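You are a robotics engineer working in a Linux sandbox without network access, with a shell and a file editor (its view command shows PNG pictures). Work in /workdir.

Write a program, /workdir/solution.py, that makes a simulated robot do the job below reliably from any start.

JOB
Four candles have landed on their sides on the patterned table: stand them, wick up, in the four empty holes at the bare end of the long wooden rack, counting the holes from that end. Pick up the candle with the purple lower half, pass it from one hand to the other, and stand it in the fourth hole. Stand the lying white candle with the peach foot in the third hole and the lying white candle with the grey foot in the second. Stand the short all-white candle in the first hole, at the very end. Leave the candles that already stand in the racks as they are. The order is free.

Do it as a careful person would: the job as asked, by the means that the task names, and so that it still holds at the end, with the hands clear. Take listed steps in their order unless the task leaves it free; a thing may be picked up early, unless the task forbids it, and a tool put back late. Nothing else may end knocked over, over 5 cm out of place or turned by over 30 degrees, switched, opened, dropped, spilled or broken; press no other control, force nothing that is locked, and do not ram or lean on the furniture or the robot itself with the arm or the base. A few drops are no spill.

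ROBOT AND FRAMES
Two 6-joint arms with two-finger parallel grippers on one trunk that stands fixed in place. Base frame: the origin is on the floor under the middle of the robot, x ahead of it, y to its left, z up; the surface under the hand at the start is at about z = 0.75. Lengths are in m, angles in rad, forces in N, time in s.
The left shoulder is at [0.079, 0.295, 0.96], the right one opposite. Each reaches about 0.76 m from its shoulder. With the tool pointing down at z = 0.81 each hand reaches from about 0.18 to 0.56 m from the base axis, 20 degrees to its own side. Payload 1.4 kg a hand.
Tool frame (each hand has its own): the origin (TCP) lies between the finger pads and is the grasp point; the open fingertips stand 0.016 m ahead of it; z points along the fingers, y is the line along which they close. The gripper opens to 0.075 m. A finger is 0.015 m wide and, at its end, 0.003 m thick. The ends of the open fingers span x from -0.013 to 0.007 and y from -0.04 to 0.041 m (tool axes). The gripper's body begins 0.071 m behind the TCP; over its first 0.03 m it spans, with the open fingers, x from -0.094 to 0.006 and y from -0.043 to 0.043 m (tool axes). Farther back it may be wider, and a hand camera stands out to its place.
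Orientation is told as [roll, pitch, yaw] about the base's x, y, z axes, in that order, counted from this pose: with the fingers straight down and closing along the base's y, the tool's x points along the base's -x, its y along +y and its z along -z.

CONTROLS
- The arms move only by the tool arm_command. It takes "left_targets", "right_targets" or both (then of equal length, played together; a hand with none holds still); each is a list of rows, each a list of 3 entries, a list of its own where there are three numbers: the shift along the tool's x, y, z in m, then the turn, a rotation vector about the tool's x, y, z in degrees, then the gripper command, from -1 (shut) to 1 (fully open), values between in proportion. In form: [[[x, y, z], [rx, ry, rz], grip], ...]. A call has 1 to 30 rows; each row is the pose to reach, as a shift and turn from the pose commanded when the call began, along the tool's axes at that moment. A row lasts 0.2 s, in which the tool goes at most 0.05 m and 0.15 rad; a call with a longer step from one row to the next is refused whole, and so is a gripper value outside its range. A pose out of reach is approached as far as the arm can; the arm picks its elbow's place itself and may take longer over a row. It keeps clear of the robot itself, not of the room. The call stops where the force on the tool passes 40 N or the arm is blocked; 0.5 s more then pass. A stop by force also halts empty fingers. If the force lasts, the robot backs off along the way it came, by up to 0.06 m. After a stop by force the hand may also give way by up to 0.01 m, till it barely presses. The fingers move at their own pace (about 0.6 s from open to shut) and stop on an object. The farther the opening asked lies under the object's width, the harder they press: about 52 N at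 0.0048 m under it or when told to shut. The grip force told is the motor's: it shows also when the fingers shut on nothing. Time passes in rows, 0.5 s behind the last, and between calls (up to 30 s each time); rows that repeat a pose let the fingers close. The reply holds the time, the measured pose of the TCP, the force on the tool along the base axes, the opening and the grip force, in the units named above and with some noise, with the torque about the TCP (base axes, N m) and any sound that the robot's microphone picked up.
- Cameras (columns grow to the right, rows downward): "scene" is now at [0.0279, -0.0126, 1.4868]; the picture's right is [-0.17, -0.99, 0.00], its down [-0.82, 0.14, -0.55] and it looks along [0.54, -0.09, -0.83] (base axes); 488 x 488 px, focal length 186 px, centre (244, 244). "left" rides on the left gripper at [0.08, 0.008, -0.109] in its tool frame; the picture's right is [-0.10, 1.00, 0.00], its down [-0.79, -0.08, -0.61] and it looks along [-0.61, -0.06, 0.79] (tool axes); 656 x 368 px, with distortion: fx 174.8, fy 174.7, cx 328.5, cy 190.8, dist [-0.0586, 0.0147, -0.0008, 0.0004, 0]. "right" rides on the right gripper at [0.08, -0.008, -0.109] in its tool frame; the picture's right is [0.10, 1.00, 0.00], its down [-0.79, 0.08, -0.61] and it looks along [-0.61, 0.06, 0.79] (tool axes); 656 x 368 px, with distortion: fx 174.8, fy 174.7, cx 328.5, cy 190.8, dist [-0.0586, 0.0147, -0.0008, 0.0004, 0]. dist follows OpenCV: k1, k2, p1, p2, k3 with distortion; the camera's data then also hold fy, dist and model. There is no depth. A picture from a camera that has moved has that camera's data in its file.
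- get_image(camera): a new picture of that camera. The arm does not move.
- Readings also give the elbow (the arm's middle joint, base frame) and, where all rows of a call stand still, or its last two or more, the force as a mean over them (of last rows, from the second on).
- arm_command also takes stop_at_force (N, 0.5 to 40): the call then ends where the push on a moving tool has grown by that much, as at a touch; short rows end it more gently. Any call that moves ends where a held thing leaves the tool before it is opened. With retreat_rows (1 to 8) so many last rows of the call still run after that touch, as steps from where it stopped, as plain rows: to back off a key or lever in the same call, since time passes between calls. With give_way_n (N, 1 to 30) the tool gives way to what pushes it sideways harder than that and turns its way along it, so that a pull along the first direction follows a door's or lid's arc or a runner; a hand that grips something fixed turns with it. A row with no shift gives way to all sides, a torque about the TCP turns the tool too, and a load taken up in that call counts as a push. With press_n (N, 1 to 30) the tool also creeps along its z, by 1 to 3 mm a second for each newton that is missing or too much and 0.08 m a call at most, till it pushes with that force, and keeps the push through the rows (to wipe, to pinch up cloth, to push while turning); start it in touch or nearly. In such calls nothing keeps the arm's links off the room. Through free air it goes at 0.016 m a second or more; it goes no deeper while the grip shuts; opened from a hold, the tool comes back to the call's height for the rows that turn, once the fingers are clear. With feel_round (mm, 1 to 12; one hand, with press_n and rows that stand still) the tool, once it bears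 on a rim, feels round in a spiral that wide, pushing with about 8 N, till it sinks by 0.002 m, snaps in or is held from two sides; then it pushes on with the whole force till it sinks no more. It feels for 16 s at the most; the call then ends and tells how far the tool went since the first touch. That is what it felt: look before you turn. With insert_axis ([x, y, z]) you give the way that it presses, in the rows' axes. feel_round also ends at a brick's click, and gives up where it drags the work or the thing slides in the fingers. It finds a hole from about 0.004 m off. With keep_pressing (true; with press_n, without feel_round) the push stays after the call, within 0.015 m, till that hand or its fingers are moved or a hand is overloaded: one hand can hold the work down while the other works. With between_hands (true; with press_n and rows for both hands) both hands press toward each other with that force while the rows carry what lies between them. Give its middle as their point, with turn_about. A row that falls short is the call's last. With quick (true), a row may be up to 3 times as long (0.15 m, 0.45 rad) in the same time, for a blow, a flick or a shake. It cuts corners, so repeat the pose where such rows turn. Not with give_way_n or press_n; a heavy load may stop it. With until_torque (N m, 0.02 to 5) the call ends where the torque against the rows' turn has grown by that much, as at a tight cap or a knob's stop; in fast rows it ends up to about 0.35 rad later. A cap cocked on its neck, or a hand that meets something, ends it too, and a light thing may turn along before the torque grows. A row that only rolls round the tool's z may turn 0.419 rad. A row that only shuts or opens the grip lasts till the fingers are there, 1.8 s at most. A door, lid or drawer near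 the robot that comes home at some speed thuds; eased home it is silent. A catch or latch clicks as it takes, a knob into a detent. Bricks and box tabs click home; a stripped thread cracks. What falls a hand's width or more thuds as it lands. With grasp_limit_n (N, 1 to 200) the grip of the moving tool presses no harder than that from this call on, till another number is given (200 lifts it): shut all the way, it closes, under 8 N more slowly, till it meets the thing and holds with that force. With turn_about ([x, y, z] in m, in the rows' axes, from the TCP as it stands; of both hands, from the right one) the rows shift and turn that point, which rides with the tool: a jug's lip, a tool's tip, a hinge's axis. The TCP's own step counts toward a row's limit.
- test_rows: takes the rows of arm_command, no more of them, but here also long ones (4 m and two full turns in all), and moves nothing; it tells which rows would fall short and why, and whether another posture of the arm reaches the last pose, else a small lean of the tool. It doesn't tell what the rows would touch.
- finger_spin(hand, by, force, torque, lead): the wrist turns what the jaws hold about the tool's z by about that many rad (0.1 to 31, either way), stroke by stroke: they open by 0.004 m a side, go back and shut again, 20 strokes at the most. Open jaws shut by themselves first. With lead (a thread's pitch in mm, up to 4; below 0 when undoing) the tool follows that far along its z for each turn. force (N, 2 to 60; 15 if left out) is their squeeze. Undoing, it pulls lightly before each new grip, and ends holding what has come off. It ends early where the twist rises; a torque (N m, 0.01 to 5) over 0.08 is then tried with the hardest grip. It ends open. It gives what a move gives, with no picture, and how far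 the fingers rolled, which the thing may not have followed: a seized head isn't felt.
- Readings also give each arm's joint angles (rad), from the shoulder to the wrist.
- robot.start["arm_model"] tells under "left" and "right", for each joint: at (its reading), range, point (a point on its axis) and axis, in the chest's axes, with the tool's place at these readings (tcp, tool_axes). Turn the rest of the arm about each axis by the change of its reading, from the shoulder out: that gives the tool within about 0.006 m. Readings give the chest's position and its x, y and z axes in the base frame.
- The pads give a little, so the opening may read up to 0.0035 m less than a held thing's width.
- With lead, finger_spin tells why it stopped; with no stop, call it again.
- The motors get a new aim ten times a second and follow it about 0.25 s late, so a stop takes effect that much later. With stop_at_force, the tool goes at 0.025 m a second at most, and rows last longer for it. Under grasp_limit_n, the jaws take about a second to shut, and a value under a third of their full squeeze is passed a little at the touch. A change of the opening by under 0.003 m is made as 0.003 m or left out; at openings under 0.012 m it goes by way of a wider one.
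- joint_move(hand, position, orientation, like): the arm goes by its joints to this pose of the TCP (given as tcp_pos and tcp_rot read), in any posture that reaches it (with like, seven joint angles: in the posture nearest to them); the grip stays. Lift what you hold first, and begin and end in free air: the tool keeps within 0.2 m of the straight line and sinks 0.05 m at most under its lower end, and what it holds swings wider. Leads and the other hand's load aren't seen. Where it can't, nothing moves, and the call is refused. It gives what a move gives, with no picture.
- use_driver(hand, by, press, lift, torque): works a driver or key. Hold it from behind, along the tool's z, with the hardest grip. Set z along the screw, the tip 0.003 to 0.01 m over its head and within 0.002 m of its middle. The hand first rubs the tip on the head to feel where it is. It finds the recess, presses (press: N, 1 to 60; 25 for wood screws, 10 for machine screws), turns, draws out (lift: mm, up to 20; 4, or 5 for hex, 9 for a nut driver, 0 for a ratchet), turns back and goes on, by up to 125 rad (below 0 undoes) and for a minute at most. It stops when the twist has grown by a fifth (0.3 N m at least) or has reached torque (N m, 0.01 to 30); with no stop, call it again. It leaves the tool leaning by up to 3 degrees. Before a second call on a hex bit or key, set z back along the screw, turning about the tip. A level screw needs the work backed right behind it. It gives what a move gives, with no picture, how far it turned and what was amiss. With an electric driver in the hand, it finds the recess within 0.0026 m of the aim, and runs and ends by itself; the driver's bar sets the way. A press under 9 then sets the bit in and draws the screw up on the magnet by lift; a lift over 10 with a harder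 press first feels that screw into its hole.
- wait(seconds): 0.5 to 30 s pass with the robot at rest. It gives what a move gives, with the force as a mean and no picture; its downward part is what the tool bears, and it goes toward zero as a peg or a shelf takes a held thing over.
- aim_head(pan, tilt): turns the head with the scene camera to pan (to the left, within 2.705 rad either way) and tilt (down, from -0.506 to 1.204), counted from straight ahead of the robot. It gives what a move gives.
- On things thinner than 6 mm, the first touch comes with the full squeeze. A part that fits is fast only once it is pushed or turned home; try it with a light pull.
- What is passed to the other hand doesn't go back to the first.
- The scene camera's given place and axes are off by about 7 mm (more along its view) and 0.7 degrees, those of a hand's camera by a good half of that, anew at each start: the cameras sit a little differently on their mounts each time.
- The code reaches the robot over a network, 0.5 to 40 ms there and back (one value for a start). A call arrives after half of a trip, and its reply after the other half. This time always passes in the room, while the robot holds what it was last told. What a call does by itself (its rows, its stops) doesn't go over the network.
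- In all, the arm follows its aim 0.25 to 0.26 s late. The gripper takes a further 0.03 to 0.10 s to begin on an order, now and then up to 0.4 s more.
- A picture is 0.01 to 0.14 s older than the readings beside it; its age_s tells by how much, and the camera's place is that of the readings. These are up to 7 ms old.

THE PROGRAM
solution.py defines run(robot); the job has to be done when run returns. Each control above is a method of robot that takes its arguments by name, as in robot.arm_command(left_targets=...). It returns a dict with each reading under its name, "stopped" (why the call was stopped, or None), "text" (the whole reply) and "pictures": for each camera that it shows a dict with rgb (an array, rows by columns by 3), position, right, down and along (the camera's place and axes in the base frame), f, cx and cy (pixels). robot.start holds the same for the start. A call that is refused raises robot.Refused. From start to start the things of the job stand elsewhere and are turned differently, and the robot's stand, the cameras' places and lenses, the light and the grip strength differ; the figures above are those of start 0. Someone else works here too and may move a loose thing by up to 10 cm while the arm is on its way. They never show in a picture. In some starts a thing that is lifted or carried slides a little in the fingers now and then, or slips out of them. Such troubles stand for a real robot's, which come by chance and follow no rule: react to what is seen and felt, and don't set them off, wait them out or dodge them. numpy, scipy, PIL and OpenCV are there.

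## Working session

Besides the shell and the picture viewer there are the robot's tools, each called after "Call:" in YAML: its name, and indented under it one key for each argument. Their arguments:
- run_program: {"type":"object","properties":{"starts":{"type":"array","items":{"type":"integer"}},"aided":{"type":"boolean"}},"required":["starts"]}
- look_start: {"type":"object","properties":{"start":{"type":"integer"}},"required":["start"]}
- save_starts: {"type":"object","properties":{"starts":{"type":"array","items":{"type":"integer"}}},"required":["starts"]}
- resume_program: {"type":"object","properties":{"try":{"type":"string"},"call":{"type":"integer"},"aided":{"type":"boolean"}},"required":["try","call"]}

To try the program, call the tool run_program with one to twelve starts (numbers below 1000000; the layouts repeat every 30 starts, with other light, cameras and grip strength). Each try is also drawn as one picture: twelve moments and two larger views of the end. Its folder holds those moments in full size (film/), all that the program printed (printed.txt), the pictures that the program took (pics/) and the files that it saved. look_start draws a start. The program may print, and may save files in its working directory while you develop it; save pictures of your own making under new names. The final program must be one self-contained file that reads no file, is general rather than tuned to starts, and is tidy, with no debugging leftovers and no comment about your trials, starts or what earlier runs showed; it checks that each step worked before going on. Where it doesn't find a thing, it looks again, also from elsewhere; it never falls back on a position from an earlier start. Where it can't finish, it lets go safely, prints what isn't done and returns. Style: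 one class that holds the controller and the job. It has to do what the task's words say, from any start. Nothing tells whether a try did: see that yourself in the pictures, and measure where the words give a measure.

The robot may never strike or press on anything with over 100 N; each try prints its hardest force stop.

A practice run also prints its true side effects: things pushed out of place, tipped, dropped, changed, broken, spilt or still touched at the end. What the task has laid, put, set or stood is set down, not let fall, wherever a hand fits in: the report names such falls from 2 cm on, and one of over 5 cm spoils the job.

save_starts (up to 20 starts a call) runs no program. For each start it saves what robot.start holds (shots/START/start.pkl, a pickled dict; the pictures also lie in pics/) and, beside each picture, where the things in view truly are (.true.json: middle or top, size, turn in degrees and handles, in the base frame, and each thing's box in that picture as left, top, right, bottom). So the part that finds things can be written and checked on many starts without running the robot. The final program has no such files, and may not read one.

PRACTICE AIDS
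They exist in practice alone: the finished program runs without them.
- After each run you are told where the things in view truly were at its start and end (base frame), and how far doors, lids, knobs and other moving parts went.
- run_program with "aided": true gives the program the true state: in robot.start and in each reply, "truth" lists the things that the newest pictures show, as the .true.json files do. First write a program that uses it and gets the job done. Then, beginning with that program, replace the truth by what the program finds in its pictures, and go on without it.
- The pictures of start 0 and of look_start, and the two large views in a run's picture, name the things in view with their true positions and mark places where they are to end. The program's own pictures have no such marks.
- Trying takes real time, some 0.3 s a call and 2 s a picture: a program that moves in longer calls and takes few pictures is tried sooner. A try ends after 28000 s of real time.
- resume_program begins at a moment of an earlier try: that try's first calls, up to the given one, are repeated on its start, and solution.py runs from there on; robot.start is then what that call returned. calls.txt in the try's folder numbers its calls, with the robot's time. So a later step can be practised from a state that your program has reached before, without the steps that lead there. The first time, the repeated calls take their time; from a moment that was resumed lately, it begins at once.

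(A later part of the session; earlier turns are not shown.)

```bash
cd /workdir; ls; ls dev; wc -l dev/p*.py; cat dev/p4_job.py
```

```text
dev
pics
runs
shots
solution.py
start0
v
base.py
build.py
c.py
crop.py
e.py
ed.py
ins.py
kin.py
lib.py
loc0.py
m_scene.py
mont.py
n.sh
p1_vision.py
p2_rack.py
p3_plan.py
p4_job.py
shim.py
side.py
summ.py
t_f.py
t_f2.py
t_hand.py
t_j.py
t_lying.py
t_o.py
t_r.py
t_r2.py
t_r3.py
t_rack.py
t_s.py
t_w.py
vis0.py
zoom.py
  498 dev/p1_vision.py
  181 dev/p2_rack.py
  144 dev/p3_plan.py
  577 dev/p4_job.py
 1400 total


# ---------------------------------------------------------------- the controller and the job

class CandleJob:
    """A step that doesn't work raises RuntimeError; the table is then surveyed and the candle
    tried again."""

    def __init__(self, robot):
        self.robot = robot
        self.state = robot.start
        self.arms = {hand: self.new_arm(hand) for hand in SIDE}
        self.head_error = 0.0
        self.cloth = None
        self.rack = None
        self.empty = [kind.hole for kind in CANDLES.values()]
        self.lying = {}
        self.standing = set()
        self.receiver = None

    def new_arm(self, hand):
        """What is kept about an arm; shift and twist take its reading to its true pose."""
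        p, R = self.reading(hand)
        view = make_view(self.state["pictures"][hand])
        return SimpleNamespace(command=(p, R), opening=self.width(hand), shift=np.zeros(3), twist=np.eye(3),
                               lens_at=(view.p - p) @ R, lens_axes=R.T @ view.R, lens_trust=0.5,
                               located=False, carries=None, hold=None)

    # ---- readings

    def reading(self, hand):
        angles = Rotation.from_euler("xyz", self.state[f"{hand}_tcp_rot"])
        return np.array(self.state[f"{hand}_tcp_pos"]), angles.as_matrix() @ FINGERS_DOWN

    def width(self, hand):
        return self.state[f"{hand}_grip_width"]

    def pose(self, hand):
        p, R = self.reading(hand)
        return p + self.arms[hand].shift, R @ self.arms[hand].twist

    def as_reading(self, hand, p, R):
        return p - self.arms[hand].shift, R @ self.arms[hand].twist.T

    def stray(self, hand):
        """How far the hand is from its command, its turn counted as at the wrist's distance."""
        (p, R), (aim, axes) = self.reading(hand), self.arms[hand].command
        return norm(p - aim) + 0.15 * norm(turn_vector(R.T @ axes))

    def lag(self, hand):
        """How far the hand stays above its command; it grows as the hand bears on something."""
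        return self.reading(hand)[0][2] - self.arms[hand].command[0][2]

    def carried(self, hand):
        return with_tool(self.arms[hand].hold, *self.pose(hand))

    # ---- moving

    def send(self, hand, commands, stride=0.03):
        """Leads the arm through these commands, and checks that it and its load got there."""
        arm = self.arms[hand]
        path = [arm.command]
        for p, R in commands:
            p0, R0 = path[-1]
            swing = turn_vector(R0.T @ R)
            count = int(max(norm(p - p0) / stride, norm(swing) / 0.12)) + 1
            path += [(p0 + (p - p0) * k / count, R0 @ turn(swing * k / count)) for k in range(1, count + 1)]
        grip = float(np.clip(2 * arm.opening / FULL_OPENING - 1, -1, 1))
        for first in range(1, len(path), 24):
            (p0, R0), part, stray = arm.command, path[first:first + 24], self.stray(hand)
            rows = [[((p - p0) @ R0).tolist(), np.degrees(turn_vector(R0.T @ R)).tolist(), grip] for p, R in part]
            self.state = self.robot.arm_command(**{f"{hand}_targets": rows})
            arm.command = self.reading(hand) if self.state["stopped"] else part[-1]
            if self.state["stopped"] or self.stray(hand) > stray + 0.035:
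                raise RuntimeError(f"the {hand} arm stopped short: {self.state['stopped'] or 'held back'}")
            if arm.carries and self.width(hand) < HELD_WIDTHS[0]:
                raise RuntimeError(f"the candle left the {hand} hand")

    def move(self, hand, p, R, stride=0.02):
        self.send(hand, [self.as_reading(hand, p, R)], stride)

    def nudge(self, hand, shift, swing=np.zeros(3), stride=0.01):
        """Adds a shift and a turn to the command, which also makes up for the arm's lag."""
        p, R = self.arms[hand].command
        self.send(hand, [(p + shift, turn(swing) @ R)], stride)

    def correct(self, hand, p, R):
        """Nudges the hand by what it lacks of this pose."""
        now, axes = self.pose(hand)
        self.nudge(hand, p - now, turn_vector(R @ axes.T))

    def set_fingers(self, hand, opening):
        self.arms[hand].opening = opening
        self.send(hand, [self.arms[hand].command] * 2)

    def joint_room(self, hand, p, R):
        return arm_angles(hand, *self.as_reading(hand, p, R))[1]

    def clearance(self, points, ignore=None):
        """Each point's distance from the plate, the rack and the candles, lying or standing."""
        sway = 0.04 * (points[..., 2] - RACK_TOP_Z)
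        gaps = [box_distance(points, *np.transpose(PLATE)), rack_distance(self.rack, points),
                rack_distance(self.rack, points, (HOLES_USED - 0.4) * HOLE_PITCH, 0.21) - sway]
        for hole in set(range(HOLES_USED)) - set(self.empty):
            mouth = hole_mouth(self.rack, hole)
            gaps.append(segment_distance(points, mouth, mouth + 0.19 * UP) - RADIUS - sway)
        for name in set(self.lying) - {ignore}:
            gaps.append(segment_distance(points, *candle_points(name, self.lying[name])) - RADIUS)
        return np.min(gaps, 0)

    def hand_gap(self, hand, p, R, opening, ignore=None):
        return self.clearance(hand_points(hand, p, R, opening), ignore).min()

    def travel(self, hand, p, R):
        """Goes to a pose through free air, by the flattest of a set of arcs that keeps clear."""
        arm, (p0, R0) = self.arms[hand], self.pose(hand)
        start, end = (arm_angles(hand, *self.as_reading(hand, *pose))[0] for pose in ((p0, R0), (p, R)))
        count = int(max(norm(p - p0) / 0.025, norm(end - start) / 0.11)) + 3
        t = np.linspace(0, 1, count + 1)[1:, None]
        axes = tool_axes(start + t * (end - start)) @ arm.twist
        body = hand_points(hand, p0 + t * (p - p0), axes, max(self.width(hand), arm.opening))
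        thickness = np.zeros(body.shape[1])
        if arm.carries:
            load = candle_points(arm.carries, arm.hold, 15) @ axes.swapaxes(1, 2)
            body = np.hstack([body, (p0 + t * (p - p0))[:, None] + load])
            thickness = np.r_[thickness, [RADIUS] * 15]
        if self.stray(hand) > 0.025:
            arm.command = self.reading(hand)

        def arc(bulge):
            return p0 + t * (p - p0) + np.sin(np.pi * t) * bulge

        def cost(bulge):
            points = body + (np.sin(np.pi * t) * bulge)[:, None]
            gaps = (np.minimum(self.clearance(points), points[..., 2] - TABLE_Z) - thickness).min(1)
            tight = np.maximum(0.08 - self.joint_room(hand, arc(bulge), axes), 0)
            return 400 * np.sum(np.maximum(0.03 - gaps, 0) ** 2) + 20 * np.sum(tight ** 2) + norm(bulge - 0.02 * UP)

        bulge = min(box_corners((-0.07, -0.035, 0, 0.035), (-0.05, 0, 0.05), (0, 0.03, 0.07, 0.12)), key=cost)
        note('travel', hand, p, bulge, cost(bulge), 'gap', (self.clearance(body + (np.sin(np.pi * t) * bulge)[:, None]) - thickness).min(), 'stray', self.stray(hand))  #DEV
        self.send(hand, list(zip(*self.as_reading(hand, arc(bulge), axes))), 0.04)

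    def park(self, hand):
        place = PARK * [1, SIDE[hand], 1]
        self.arms[hand].opening = FULL_OPENING
        if self.rack is None:
            self.move(hand, place, FINGERS_DOWN, 0.03)
        elif norm(self.pose(hand)[0] - place) > 0.05:
            self.travel(hand, place, FINGERS_DOWN)

    # ---- looking

    def picture(self, camera):
        """A view from where the camera is believed to be, with the robot's own parts hidden."""
        view = make_view(self.robot.get_image(camera=camera)["pictures"][camera])
        if camera in self.arms:
            p, R = self.pose(camera)
            view.p, view.R = p + R @ self.arms[camera].lens_at, R @ self.arms[camera].lens_axes
        else:
            hide(view, box_corners(*PLATE), 1)
        for hand, arm in self.arms.items():
            p, R = self.pose(hand)
            parts = hand_parts(self.width(hand))[:-2 if hand == camera else None]
            if arm.carries:
                parts.append(np.vstack(parts[:4]))
            for part in parts:
                hide(view, p + part @ R.T, 2 if hand == camera else 5)
        balance(view, 0.6 if camera in self.arms else 1.3)
        record(self, camera, view)  #DEV
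        return view

    def trust(self, hand, view):
        """Takes the hand's true pose from its registered view."""
        arm, (p, R) = self.arms[hand], self.reading(hand)
        seen = view.R @ arm.lens_axes.T
        arm.shift, arm.twist = view.p - seen @ arm.lens_at - p, R.T @ seen
        if not self.arms[OTHER[hand]].located:
            self.arms[OTHER[hand]].shift = arm.shift
        arm.located = True

    def look(self, hand):
        """The hand's view, registered on the cloth."""
        arm, view = self.arms[hand], self.picture(hand)
        if self.width(hand) > 0.07:
            error, trust = find_fingers(view, *self.pose(hand), self.width(hand))
            if trust > arm.lens_trust:
                arm.lens_at, arm.lens_trust = arm.lens_at - error, trust
        pivot = self.pose(hand)[0]
        if not any(register_on_cloth(view, self.cloth, pivot, spread) for spread in (2 if arm.located else 8, 12)):
            note('cloth match', view.match)  #DEV
            raise RuntimeError(f"the {hand} camera doesn't recognise the cloth")
        self.trust(hand, view)
        note('look', hand, view.match, arm.shift * 1000, np.degrees(turn_vector(arm.twist)))  #DEV
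        return view

    def search(self, view, wanted=None):
        """Notes where the candles lie. The others may stay where they were last seen, but the
        one wanted has to show clearly in this view."""
        for hole in set(range(FULL_HOLES)) - set(self.empty):
            ring = hole_ring(hole, 0.014 if hole < HOLES_USED else 0.035, 8)
            hide(view, on_rack(self.rack, np.vstack([ring, ring + 0.18 * UP])), 0)
        options = {name: find_lying(view, name, self.rack) for name in CANDLES if name not in self.standing}
        view.options = {name: list(fits) for name, fits in options.items()}  #DEV
        for name, old in self.lying.items():
            if name != wanted:
                options[name].append(SimpleNamespace(foot=old.foot, axis=old.axis, score=(old.score + LEAST_SCORE) / 2))
        if wanted:
            options[wanted] = [fit for fit in options[wanted] if fit.score > 1.5 * LEAST_SCORE]
        self.lying = tell_apart(options)
        note('search', *[f'{n} {c.foot[0]:.3f} {c.foot[1]:.3f} {np.degrees(heading(c.axis)):.0f} {c.score:.2f};' for n, c in self.lying.items()])  #DEV

    def find_the_rack(self):
        """Turns the head till it sees the rack with its four empty holes."""
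        for pan, tilt in ((0, 0.72), (0, 0.9), (0.3, 0.72), (-0.3, 0.72)):
            self.state = self.robot.aim_head(pan=pan, tilt=tilt)
            view = self.picture("scene")
            rack = find_rack(view, self.empty, (-1, 1), 0.02)
            if rack:
                # The known spacing of the holes tells how high the camera truly is.
                self.head_error = (rack.origin[2] - RACK_TOP_Z) * view.R[:, 2] / view.R[2, 2]
                return SimpleNamespace(origin=rack.origin - self.head_error, axes=rack.axes)
        raise RuntimeError("the rack isn't found")

    def survey(self):
        """With both hands parked, finds the cloth, the rack and the candles from the head."""
        for hand in SIDE:
            self.park(hand)
        self.rack = self.rack or self.find_the_rack()
        view = self.picture("scene")
        view.p = view.p - self.head_error
        self.cloth = map_cloth(view)
        rack = self.empty and find_rack(view, self.empty, [round(np.linalg.det(self.rack.axes))])
        if rack and norm(rack.origin - self.rack.origin) > 0.003 and (
                rack_score(view, rack, self.empty) > rack_score(view, self.rack, self.empty) + 0.1):
            self.rack = rack
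        note('rack', self.rack.origin, self.rack.axes[0], view.rack_score, rack and rack.origin, np.array([hole_darkness(view, self.rack, hole) for hole in range(HOLES_USED)]), self.head_error)  #DEV
        self.empty = [hole for hole in range(HOLES_USED) if hole_darkness(view, self.rack, hole) > 0.55]
        self.standing = {name for name, kind in CANDLES.items() if kind.hole not in self.empty}
        self.lying = {}
        self.search(view)

    def look_down_on(self, hand, place):
        """The hand's view from well above a place on the table."""
        def cost(p):
            gap = self.hand_gap(hand, p, FINGERS_DOWN, FULL_OPENING)
            return norm(p - above) + 10 * max(0.03 - gap, 0) + max(0.1 - self.joint_room(hand, p, FINGERS_DOWN), 0)

        above = np.r_[place[:2], TABLE_Z + 0.14]
        self.arms[hand].opening = FULL_OPENING
        self.travel(hand, min(above + box_corners(np.arange(-0.2, 0.15, 0.02), [0], (0, 0.05)), key=cost), FINGERS_DOWN)
        return self.look(hand)

    def follow_hold(self, hand, view, play=0.001):
        """Measures anew where the candle's foot is, as it may have slid in the fingers."""
        arm = self.arms[hand]
        candle = trace_foot(view, self.carried(hand), np.clip(grip_height(arm.hold) - 0.015, 0.01, 0.045), play)
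        if candle:
            arm.hold = in_tool(candle, *self.pose(hand))
        note('hold', hand, bool(candle), arm.hold.foot * 1000, view.traced)  #DEV
        return candle

    def look_at_rack(self, hand, view, spreads):
        """Registers the view on the rack, past the carried candle; tells whether that worked."""
        candle, R = self.carried(hand), self.pose(hand)[1]
        ring = level(np.arange(12) * np.pi / 6)[:, :2] @ [R[:, 1], np.cross(R[:, 1], candle.axis)] * RADIUS
        hide(view, np.vstack([candle.foot + ring, candle.foot + 0.1 * candle.axis + ring]), 1)
        found = any(register_on_rack(view, self.rack, self.empty, candle.foot, spread) for spread in spreads)
        if found:
            self.trust(hand, view)
        return found

    # ---- picking up

    def plan_grasp(self, name, candle, hands, holds):
        """The best hand and hold, of those given, for a candle that lies so; or None."""
        plans = []
        for hand, (hold, merit) in itertools.product(hands, holds):
            p, R = hand_pose(hold, candle.foot, candle.axis, -UP)
            room = self.joint_room(hand, p + np.outer([-0.01, 0.04], UP), R).min()
            if room > 0.03:
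                gap = self.hand_gap(hand, p + np.outer([0, 0.04], UP), R, GRASP_OPENING, name)
                merit += 3 * min(room, 0.1) + 100 * min(gap, 0.008) + 0.2 * room + SIDE[hand] * p[1]
< truncated lines 330-349 >
...nd, action.__name__, plan.info)  #DEV
                return SimpleNamespace(hand=plan.hand, hold=plan.hold, action=action)
        return None

    def handle(self, name):
        """Has a hand look at a candle from above, pick it up and take its next step."""
        plan, looked = self.plan_pick(name), set()
        lookouts = [(hand, np.array([0.28, side * y])) for hand, side in SIDE.items() for y in (0.05, 0.28)]
        while not plan or plan.hand not in looked:
            if not plan and not lookouts:
                raise RuntimeError(f"the {name} candle isn't found within reach")
            hand, place = (plan.hand, candle_points(name, self.lying[name]).mean(0)) if plan else lookouts.pop(0)
            self.park(OTHER[hand])
            self.search(self.look_down_on(hand, place), name)
            looked.add(hand)
            plan = self.plan_pick(name)
        self.park(OTHER[plan.hand])
        self.grasp(plan.hand, name, plan.hold)
        plan.action(plan.hand)

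    def lower_to(self, hand, p, R):
        """From just above a pose on the table, goes down to it till the hand bears lightly."""
        self.correct(hand, p + 0.01 * UP, R)
        self.nudge(hand, (p - 0.004 * UP - self.pose(hand)[0]).clip(-0.016, 0.016))

    def shut(self, hand):
        self.set_fingers(hand, 0)
        if not HELD_WIDTHS[0] < self.width(hand) < HELD_WIDTHS[1]:
            raise RuntimeError("the fingers missed the candle")

    def grasp(self, hand, name, hold):
        """Goes down round the candle, looking on the way that it stays put, and lifts it."""
        arm, candle = self.arms[hand], self.lying[name]
        p, R = hand_pose(hold, candle.foot, candle.axis, -UP)
        arm.opening = GRASP_OPENING
        self.travel(hand, p + 0.04 * UP, R)
        seen = fit_lying(self.look(hand), name, candle)
        note('locate', (seen.foot - candle.foot) * 1000, np.degrees(heading(seen.axis)), seen.score)  #DEV
        if seen.score < 0.35 * candle.score:
            raise RuntimeError("the candle isn't where it was")
        self.lower_to(hand, *hand_pose(hold, seen.foot, seen.axis, -UP))
        self.shut(hand)

        # The fingers have centred the candle, which still lies on the table.
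        view, (p, R) = self.look(hand), self.pose(hand)
        axis = unit(np.cross(UP, R[:, 1]) * (np.cross(UP, R[:, 1]) @ seen.axis))
        below = p + np.cross(axis, R[:, 1]) * (TABLE_Z + RADIUS - p[2]) / np.cross(axis, R[:, 1])[2]
        arm.hold = in_tool(SimpleNamespace(foot=below + (seen.foot - below) @ axis * axis, axis=axis), p, R)
        if abs(arm.hold.foot[0] - 0.06) < 0.035 and not self.follow_hold(hand, view, 0.003):
            raise RuntimeError("the candle isn't held as meant")
        note('grasped', arm.hold.foot * 1000, arm.hold.axis, 'planned', hold.foot * 1000, 'lag', self.lag(hand), self.width(hand))  #DEV
        arm.carries = name
        del self.lying[name]
        self.nudge(hand, 0.04 * UP)

    # ---- passing over and laying down

    def plan_meeting(self, holds, axis, approach):
        """The place of the candle's foot that leaves both hands the most room."""
        def merit(foot):
            rooms, gaps = [], []
            for hand in SIDE:
                p, R = hand_pose(holds[hand], foot, axis, approach[hand])
                p = p - np.outer([0, 0.06], approach[hand])
                rooms.append(self.joint_room(hand, p, R).min())
                gaps.append(self.hand_gap(hand, p, R, FULL_OPENING))
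            return 30 * min(*gaps, 0.035) + 5 * min(*rooms, 0.2) - norm(foot - [0.28, 0, TABLE_Z])

        return max(box_corners(np.arange(0.22, 0.35, 0.02), np.arange(-0.12, 0.1, 0.04), (0.82, 0.85)), key=merit)

    def watch_offer(self, giver, taker):
        """Measures with the taker's camera how the candle sits in the giver's fingers."""
        arm, view, (p, R) = self.arms[giver], self.look(taker), self.pose(giver)
        candle = fit_pinched(view, arm.carries, self.carried(giver), p, R[:, 1])
        note('offer', view.fitted * 1000.1, candle.score)  #DEV
        if candle.score < 0.05:
            raise RuntimeError("the candle isn't offered as meant")
        arm.hold = in_tool(candle, p, R)
        return candle

    def pass_over(self, giver):
        """Passes the candle to the other hand, low over the table, and has that hand stand it."""
        taker, name = OTHER[giver], self.arms[giver].carries
        holds = {giver: self.arms[giver].hold, taker: make_hold(0.09, 22, 0.002)}
        axis, across = unit(np.array([1.0, 0.0, 0.36])), np.array([0.0, 1.0, 0.0])
        approach = {hand: unit(np.cross(across, axis) - 1.4 * side * across) for hand, side in SIDE.items()}
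        foot = self.plan_meeting(holds, axis, approach)
        note('meeting', foot)  #DEV
        self.travel(giver, *hand_pose(holds[giver], foot, axis, approach[giver]))
        self.travel(taker, *hand_pose(holds[taker], foot - 0.06 * approach[taker], axis, approach[taker]))
        self.follow_hold(giver, self.look(giver))
        for distance in (0.03, 0, 0):
            candle = self.watch_offer(giver, taker)
            p, R = hand_pose(holds[taker], candle.foot - distance * approach[taker], candle.axis, approach[taker])
            note('taker at', (self.pose(taker)[0] - p) * 1000)  #DEV
            self.arms[taker].opening = GRASP_OPENING
            self.correct(taker, p, R)
        self.shut(taker)
        self.arms[taker].hold = in_tool(self.carried(giver), *self.pose(taker))
        self.arms[taker].carries, self.receiver = name, taker
        note('passed', self.arms[taker].hold.foot * 1000, self.arms[taker].hold.axis, 'planned', holds[taker].foot * 1000, holds[taker].axis)  #DEV
        self.let_go(giver, -0.06 * approach[giver])
        self.park(giver)

        # Alone, the taker's fingers centre the candle between them.
        hold = self.arms[taker].hold
        hold.foot, hold.axis = hold.foot * [1, 0, 1], unit(hold.axis * [1, 0, 1])
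        if not self.follow_hold(taker, self.look(taker), 0.003):
            raise RuntimeError("the candle isn't held as meant")
        self.stand(taker)

    def let_go(self, hand, retreat):
        self.arms[hand].carries = None
        self.set_fingers(hand, max(RELEASE_OPENING, self.arms[hand].opening))
        self.nudge(hand, retreat)

    def lay_down(self, hand):
        """Lays the carried candle on a free piece of cloth, where it is easy to pick up again."""
        arm, name = self.arms[hand], self.arms[hand].carries
        places = []
        for x, y, yaw in box_corners(np.arange(0.28, 0.41, 0.03), np.arange(-0.25, 0.21, 0.05), np.arange(-2, 2.1, 0.4)):
            foot = [x, y, TABLE_Z + RADIUS] - level(yaw) * CANDLES[name].length / 2
            candle, (p, R) = SimpleNamespace(foot=foot, axis=level(yaw)), hand_pose(arm.hold, foot, level(yaw), -UP)
            line = candle_points(name, candle, 15)
            if (self.joint_room(hand, p + np.outer([0, 0.04], UP), R).min() > 0.08 and self.clearance(line).min() > 0.03
                    and self.hand_gap(hand, p, R, RELEASE_OPENING) > 0.015):
                bare = sample(self.cloth[0], (line[:, :2] - MAP_FROM) / CELL)[:, 3].mean()
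                places.append((3 * bare - abs(yaw) - 2 * norm(np.array([x - 0.33, y])), candle))
        if not places:
            raise RuntimeError("there is no room to lay the candle down")
        places = [candle for _, candle in sorted(places, key=lambda place: -place[0])[:30]]
        candle = next((c for c in places if self.plan_grasp(name, c, *self.next_step(name)[1:])), places[0])
        note('lay', candle.foot, np.degrees(heading(candle.axis)))  #DEV
        p, R = hand_pose(arm.hold, candle.foot, candle.axis, -UP)
        self.travel(hand, p + 0.04 * UP, R)
        self.look(hand)
        self.lower_to(hand, p, R)
        self.let_go(hand, 0.045 * UP)
        self.lying[name] = candle

    # ---- standing up

    def plan_approach(self, hand, mouth):
        """The level direction from which the hand best reaches a hole."""
        def merit(yaw):
            p, R = hand_pose(self.arms[hand].hold, mouth - HOLE_DEPTH * UP, UP, level(yaw))
            gap = self.hand_gap(hand, p - np.outer([0, 0.05], level(yaw)), R, RELEASE_OPENING)
            return 100 * min(gap, 0.018) + 5 * min(self.joint_room(hand, p, R), 0.3) - abs(yaw + 0.2 * SIDE[hand])

        return level(max(np.radians(np.arange(-60, 61, 4)), key=merit))

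    def steer(self, hand, shift, swing):
        """Shifts the carried candle's foot and turns the candle about it."""
        lever = self.pose(hand)[0] - self.carried(hand).foot
        self.nudge(hand, shift + np.cross(swing, lever), swing, 0.006)

    def hover(self, hand, aim, axis, approach):
        """Brings the candle's foot just above the aim, where the hole still shows under it."""
        self.move(hand, *hand_pose(self.arms[hand].hold, aim + 0.024 * UP, axis, approach))
        for step in range(15):
            view = self.picture(hand)
            self.follow_hold(hand, view)
            if not self.look_at_rack(hand, view, (0.008, 0.02) if step == 0 else (0, 0.008, 0.02)):
                raise RuntimeError("the rack isn't where it was")
            note_insertion(self, hand, view, hole_mouth(self.rack, CANDLES[self.arms[hand].carries].hole))  #DEV
            candle = self.carried(hand)
            miss = candle.foot - aim - 0.011 * UP
            if norm(miss[:2]) < 0.002 and miss[2] < 0.003:
                return
            self.steer(hand, -0.8 * miss, 0.7 * np.cross(candle.axis, axis))
        raise RuntimeError("the hand doesn't come to rest above the hole")

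    def enter_hole(self, hand, mouth, approach):
        """Lowers the foot into the hole by sight. If it comes to bear on the rim, it is slid
        lightly to and fro, as one camera tells its distance least well. Tells whether it went in."""
        axes = np.array([approach, np.cross(UP, approach), UP])
        held_up, touches = 0, 0
        for _ in range(50):
            view = self.picture(hand)
            self.look_at_rack(hand, view, [0])
            note_insertion(self, hand, view, mouth); note('   held', held_up * 1000, touches)  #DEV
            if self.carried(hand).foot[2] < RACK_TOP_Z - 0.006:
                return True
            if held_up > 0.0055:
                touches += 1
                if touches == 2:
                    self.learn_from_touch(hand)
            if touches > 30 or self.stray(hand) > 0.03:
                break
            ahead, aside, height = axes @ (self.carried(hand).foot - mouth)
            goal = 0.0003 * touches * np.sin(0.45 * touches) if touches or height < -0.001 else -SHORT_BY
            sink = min(max(0.4 * height, 0.003 if abs(aside) < 0.001 else 0.001), 0.007 - held_up)
            before = self.carried(hand).foot[2]
            self.steer(hand, np.clip([0.7 * (goal - ahead), -0.8 * aside, -sink], -0.004, 0.004) @ axes, np.zeros(3))
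            sunk = before - self.carried(hand).foot[2]
            held_up = max(held_up + sink - sunk - 0.5 * max(sunk - 0.0003, 0), 0)
        return False

    def learn_from_touch(self, hand):
        """The foot rests on the rack, so its height tells how far it is along the line of sight."""
        arm, candle, (p, R) = self.arms[hand], self.carried(hand), self.pose(hand)
        sight = unit(candle.foot - p - R @ arm.lens_at)
        farther = np.clip((candle.foot[2] - RACK_TOP_Z - 0.0005) / max(-sight[2], 0.2), 0, 0.012)
        arm.hold.foot = arm.hold.foot + farther * sight @ R
        note('touch', farther * 1000)  #DEV

    def seat(self, hand, approach):
        """Pushes the candle gently down to the bottom of its hole, rocking it if it jams."""
        for lean in (0.02, -0.05, 0.08, -0.1):
            candle = self.carried(hand)
            sink = candle.foot[2] - RACK_TOP_Z + HOLE_DEPTH + 0.007 - self.lag(hand)
            self.steer(hand, -sink * UP, np.cross(candle.axis, unit(UP + lean * approach)))
            note('seated', (self.carried(hand).foot - hole_mouth(self.rack, CANDLES[self.arms[hand].carries].hole)) * 1000, self.lag(hand))  #DEV
            if self.carried(hand).foot[2] < RACK_TOP_Z - HOLE_DEPTH + 0.006:
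                return
        raise RuntimeError("the candle jams in its hole")

    def stand(self, hand):
        """Stands the carried candle in its hole and lets go."""
        arm, hole = self.arms[hand], CANDLES[self.arms[hand].carries].hole
        mouth = hole_mouth(self.rack, hole)
        approach = self.plan_approach(hand, mouth)
        self.travel(hand, *hand_pose(arm.hold, mouth + 0.06 * (UP - approach), unit(UP + 0.25 * approach), approach))
        view = self.picture(hand)
        self.follow_hold(hand, view)
        if register_on_cloth(view, self.cloth, self.pose(hand)[0], 2):
            self.trust(hand, view)
        note('stage', view.match)  #DEV
        if not self.look_at_rack(hand, view, (0.008, 0.02)):
            raise RuntimeError("the rack isn't where it was")
        self.hover(hand, mouth - SHORT_BY * approach, unit(UP + 0.11 * approach), approach)
        if not self.enter_hole(hand, mouth, approach):
            raise RuntimeError("the candle doesn't go into its hole")
        self.seat(hand, approach)
        self.empty.remove(hole)
        self.let_go(hand, -0.06 * approach + 0.015 * UP)

    # ---- the job

    def recover(self):
        """After a setback, draws empty hands back and has a full one lay its candle down."""
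        for hand, arm in self.arms.items():
            if self.width(hand) < HELD_WIDTHS[0]:
                arm.carries = None
        holder = max(SIDE, key=lambda hand: (self.arms[hand].carries is not None, hand == self.receiver))
        for hand in (OTHER[holder], holder):
            if hand == holder and self.arms[hand].carries:
                self.nudge(hand, (0.04 + max(self.lag(hand), 0)) * UP)
                self.lay_down(hand)
            elif self.arms[hand].opening < FULL_OPENING:
                self.let_go(hand, -0.04 * self.pose(hand)[1][:, 2])
                self.park(hand)

    def run(self):
        tries, setback = dict.fromkeys(ORDER, 0), False
        for _ in range(ROUNDS):
            try:
                if setback:
                    self.recover()
                setback = False
                self.survey()
                waiting = [name for name in ORDER if name not in self.standing and tries[name] < TRIES]
                if not waiting:
                    break
                name = min(waiting, key=lambda name: tries[name] // 3)
                tries[name] += 1
                self.handle(name)
            except (RuntimeError, self.robot.Refused) as error:
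                print(f"Setback: {error}")
                setback = True
        for name in set(ORDER) - self.standing:
            print(f"Not done: the {name} candle doesn't stand in hole {CANDLES[name].hole + 1}.")


def run(robot):
    CandleJob(robot).run()
```

```bash
cd /workdir; sed -n 265,300p dev/p4_job.py; cat dev/p3_plan.py
```

```text
        ring = level(np.arange(12) * np.pi / 6)[:, :2] @ [R[:, 1], np.cross(R[:, 1], candle.axis)] * RADIUS
        hide(view, np.vstack([candle.foot + ring, candle.foot + 0.1 * candle.axis + ring]), 1)
        found = any(register_on_rack(view, self.rack, self.empty, candle.foot, spread) for spread in spreads)
        if found:
            self.trust(hand, view)
        return found

    # ---- picking up

    def plan_grasp(self, name, candle, hands, holds):
        """The best hand and hold, of those given, for a candle that lies so; or None."""
        plans = []
        for hand, (hold, merit) in itertools.product(hands, holds):
            p, R = hand_pose(hold, candle.foot, candle.axis, -UP)
            room = self.joint_room(hand, p + np.outer([-0.01, 0.04], UP), R).min()
            if room > 0.03:
                gap = self.hand_gap(hand, p + np.outer([0, 0.04], UP), R, GRASP_OPENING, name)
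                merit += 3 * min(room, 0.1) + 100 * min(gap, 0.008) + 0.2 * room + SIDE[hand] * p[1]
                plans += [SimpleNamespace(hand=hand, hold=hold, merit=merit)] if gap > 0.003 else []
                if gap > 0.003: plans[-1].info = (round(room, 2), round(gap, 3), round(grip_height(hold), 3), np.degrees(np.arcsin(-hold.axis[2])).round())  #DEV
        return max(plans, key=lambda plan: plan.merit, default=None)

    def next_step(self, name):
        """What has to be done with a candle once it is picked up, and the hands and holds for it."""
        if name != "purple":
            return self.stand, list(SIDE), standing_holds()
        if self.receiver:
            return self.stand, [self.receiver], standing_holds()
        return self.pass_over, list(SIDE), passing_holds()

    def plan_pick(self, name):
        """How to pick a candle up and what to do with it; one that lies awkwardly is only laid
        better. None if it isn't found or no hand can get at it."""
        step, hands, holds = self.next_step(name)
        for action, choices in ((step, holds), (self.lay_down, moving_holds(name))):
            plan = name in self.lying and self.plan_grasp(name, self.lying[name], hands, choices)


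# ---------------------------------------------------------------- the arm and the hand

def arm_angles(hand, p, R):
    """For poses of the tool: the arm's heading, the wrist's pitch, swing and roll, and the
    least room that any joint has left (below zero: out of reach)."""
    wrist = p + R @ WRIST - [0.06, 0.3 * SIDE[hand], 0.96]
    yaw = np.arctan2(wrist[..., 1], wrist[..., 0])
    M = turn(-yaw[..., None] * UP) @ R @ FINGERS_DOWN
    pitch, swing = np.arctan2(M[..., 0, 2], M[..., 2, 2]), -np.arcsin(np.clip(M[..., 1, 2], -1, 1))
    roll = np.arctan2(M[..., 1, 0], M[..., 1, 1])
    out = norm(wrist[..., :2]) - 0.02 + 0.0739 * np.sin(pitch)
    up = wrist[..., 2] + 0.0739 * np.cos(pitch)
    span, rise, upper, fore = np.hypot(out, up), np.arctan2(up, out), 0.264, 0.2522

    def corner(a, b):
        return np.arccos(np.clip((a * a + span * span - b * b) / (2 * a * span), -1, 1))

    shoulder, forearm = np.pi / 2 - rise - corner(upper, fore), corner(fore, upper) - rise
    elbow = forearm + 1.8107 - shoulder
    bend = np.pi + pitch - shoulder - elbow
    room = np.min([1.536 - np.abs(bend), 1.536 - np.abs(swing), 2.059 - np.abs(roll), 2.0 - np.abs(yaw),
                   shoulder + 1.2, elbow - 0.35, 3.0 - elbow], 0)
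    return np.stack([yaw, pitch, swing, roll], -1), room


def tool_axes(angles):
    """The tool's rotation at the angles that arm_angles gives."""
    wrist = Rotation.from_euler("YXZ", angles[..., 1:]).as_matrix()
    return turn(angles[..., :1] * UP) @ wrist @ FINGERS_DOWN


def hand_parts(opening):
    """The corners of the hand's convex parts in the tool's frame; camera and stalk come last."""
    # A finger is a fin, given by (x, z, thickness).
    blade = [(0.005, 0.016, 0.003), (-0.007, 0.016, 0.003), (-0.05, -0.028, 0.017),
             (-0.05, -0.06, 0.025), (0.006, -0.06, 0.025)]
    heel = [(-0.05, -0.028, 0.017), (-0.097, -0.048, 0.025), (-0.097, -0.06, 0.025), (-0.05, -0.06, 0.025)]
    fingers = [np.array([(x, side * (opening / 2 + face * t), z) for x, z, t in part for face in (0, 1)])
               for side in (-1, 1) for part in (blade, heel)]
    return fingers + [box_corners((-0.097, 0.006), (-0.046, 0.046), (-0.085, -0.06)),
                      box_corners((-0.076, -0.012), (-0.032, 0.032), (-0.21, -0.085)),
                      box_corners((-0.012, 0.08), (-0.008, 0.008), (-0.125, -0.11)),
                      box_corners((0.07, 0.1), (-0.022, 0.022), (-0.133, -0.101))]


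def cloud(parts):
    """Points about a centimetre apart on convex parts."""
    t = np.linspace(0, 1, 11)[:, None]
    points = np.vstack(parts + [a + t * (b - a) for part in parts for a, b in itertools.combinations(part, 2)])
    return points[np.unique(np.round(points / 0.016), axis=0, return_index=True)[1]]


@functools.lru_cache(None)
def hand_clouds(opening):
    """The points of the hand, and those of the wrist's housing, which neither swings nor rolls."""
    housing = [box_corners((-0.09, -0.035), (-0.028, 0.028), (-0.034, 0.028)),
               box_corners((-0.05, 0.03), (-0.035, 0.035), (-0.1, -0.04))]
    return cloud(hand_parts(opening)), cloud(housing)


def hand_points(hand, p, R, opening):
    """Points all over the hand and its wrist, for one or a batch of the tool's poses."""
    R = np.broadcast_to(R, p.shape + (3,))
    frames = (p, R), (p + R @ WRIST, tool_axes(arm_angles(hand, p, R)[0] * [1, 1, 0, 0]))
    return np.concatenate([origin[..., None, :] + points @ axes.swapaxes(-1, -2)
                           for (origin, axes), points in zip(frames, hand_clouds(round(opening, 2)))], -2)


def find_fingers(view, p, R, opening):
    """How far, along the tool's axes, the dark fingers lie from where the tool's pose puts them
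    in the hand's own picture, and how clearly they show (up to 1)."""
    z = np.arange(-0.034, 0.015, 0.004)
    outer = np.c_[z * 0 + 0.005, np.interp(z, [-0.034, -0.01, 0.014], [0.0178, 0.008, 0.0036]), z]
    inner = np.linspace([-0.007, 0.0008, 0.016], [-0.0414, 0.0028, -0.0192], len(z))
    edges = [(edge + [0, opening / 2, 0]) * [1, side, 1] for side in (-1, 1) for edge in (outer, inner)]
    outward = np.array([-1, 1, 1, -1])[:, None, None] * [0, 0.0012, 0]
    light = np.log(view.rgb.max(2) + 10)

    def score(shifts):
        beside, on = (sample(light, project(view, p + (edges + way + shifts[:, None, None]) @ R.T))
                      for way in (outward, -outward))
        return np.tanh(2 * (beside - on)).mean((1, 2))

    shifts = box_corners(*[np.arange(-0.014, 0.015, 0.002)] * 3)
    return climb(score, shifts[np.argmax(score(shifts))], [0.001] * 3, 3)


def make_hold(grip_at, lean, depth=0.006):
    """A candle's pose in the tool's frame: gripped so far above its foot, the hand's camera on
    the side of the foot, and the wrist leaning toward the wick by lean degrees."""
    c, s = np.cos(np.radians(lean)), np.sin(np.radians(lean))
    axis = np.array([-c, 0, -s])
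    return SimpleNamespace(foot=depth * np.array([-s, 0, c]) - grip_at * axis, axis=axis)


def hand_pose(hold, foot, axis, approach):
    """The tool's pose that gives a held candle this pose, the fingers coming along approach."""
    def frame(axis, toward):
        toward = unit(toward - dot(toward, axis) * axis)
        return np.array([axis, toward, np.cross(axis, toward)])

    R = frame(axis, approach).T @ frame(hold.axis, UP)
    return foot - R @ hold.foot, R


def with_tool(candle, p, R):
    """A candle's pose in the tool's frame, taken to the frame in which the tool has this pose."""
    return SimpleNamespace(foot=p + R @ candle.foot, axis=R @ candle.axis)


def in_tool(candle, p, R):
    return SimpleNamespace(foot=(candle.foot - p) @ R, axis=candle.axis @ R)


def grip_height(hold):
    return -hold.foot @ hold.axis


def standing_holds():
    """Holds, with their merit, in which the hand's camera stays off the table as the candle is
    stood up and sees its foot; the steeper it looks down on the foot, the better."""
    holds = []
    for grip_at, lean in itertools.product(np.arange(0.06, 0.1, 0.004), range(6, 25, 3)):
        hold = make_hold(grip_at, lean)
        eye = np.array([0.08, 0, -0.109]) - hold.foot
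        if eye @ hold.axis > 0.03 and eye[0] > -0.003:
            holds.append((hold, 30 * eye @ hold.axis))
    return holds


def passing_holds():
    """Holds, with their merit, that leave room on the candle for the other hand."""
    return [(make_hold(0.033, lean), -lean / 10) for lean in range(-15, -2, 3)]


def moving_holds(name):
    """Any holds near the middle, either way round, with their merit."""
    length, holds = CANDLES[name].length, []
    for share, lean in itertools.product(np.arange(0.2, 0.81, 0.1), (-20, -10, 0, 10)):
        hold, merit = make_hold(share * length, lean), -2 * abs(share - 0.45) - abs(lean) / 50
        holds += [(hold, merit), (SimpleNamespace(foot=hold.foot + length * hold.axis, axis=-hold.axis), merit - 0.5)]
    return holds
```

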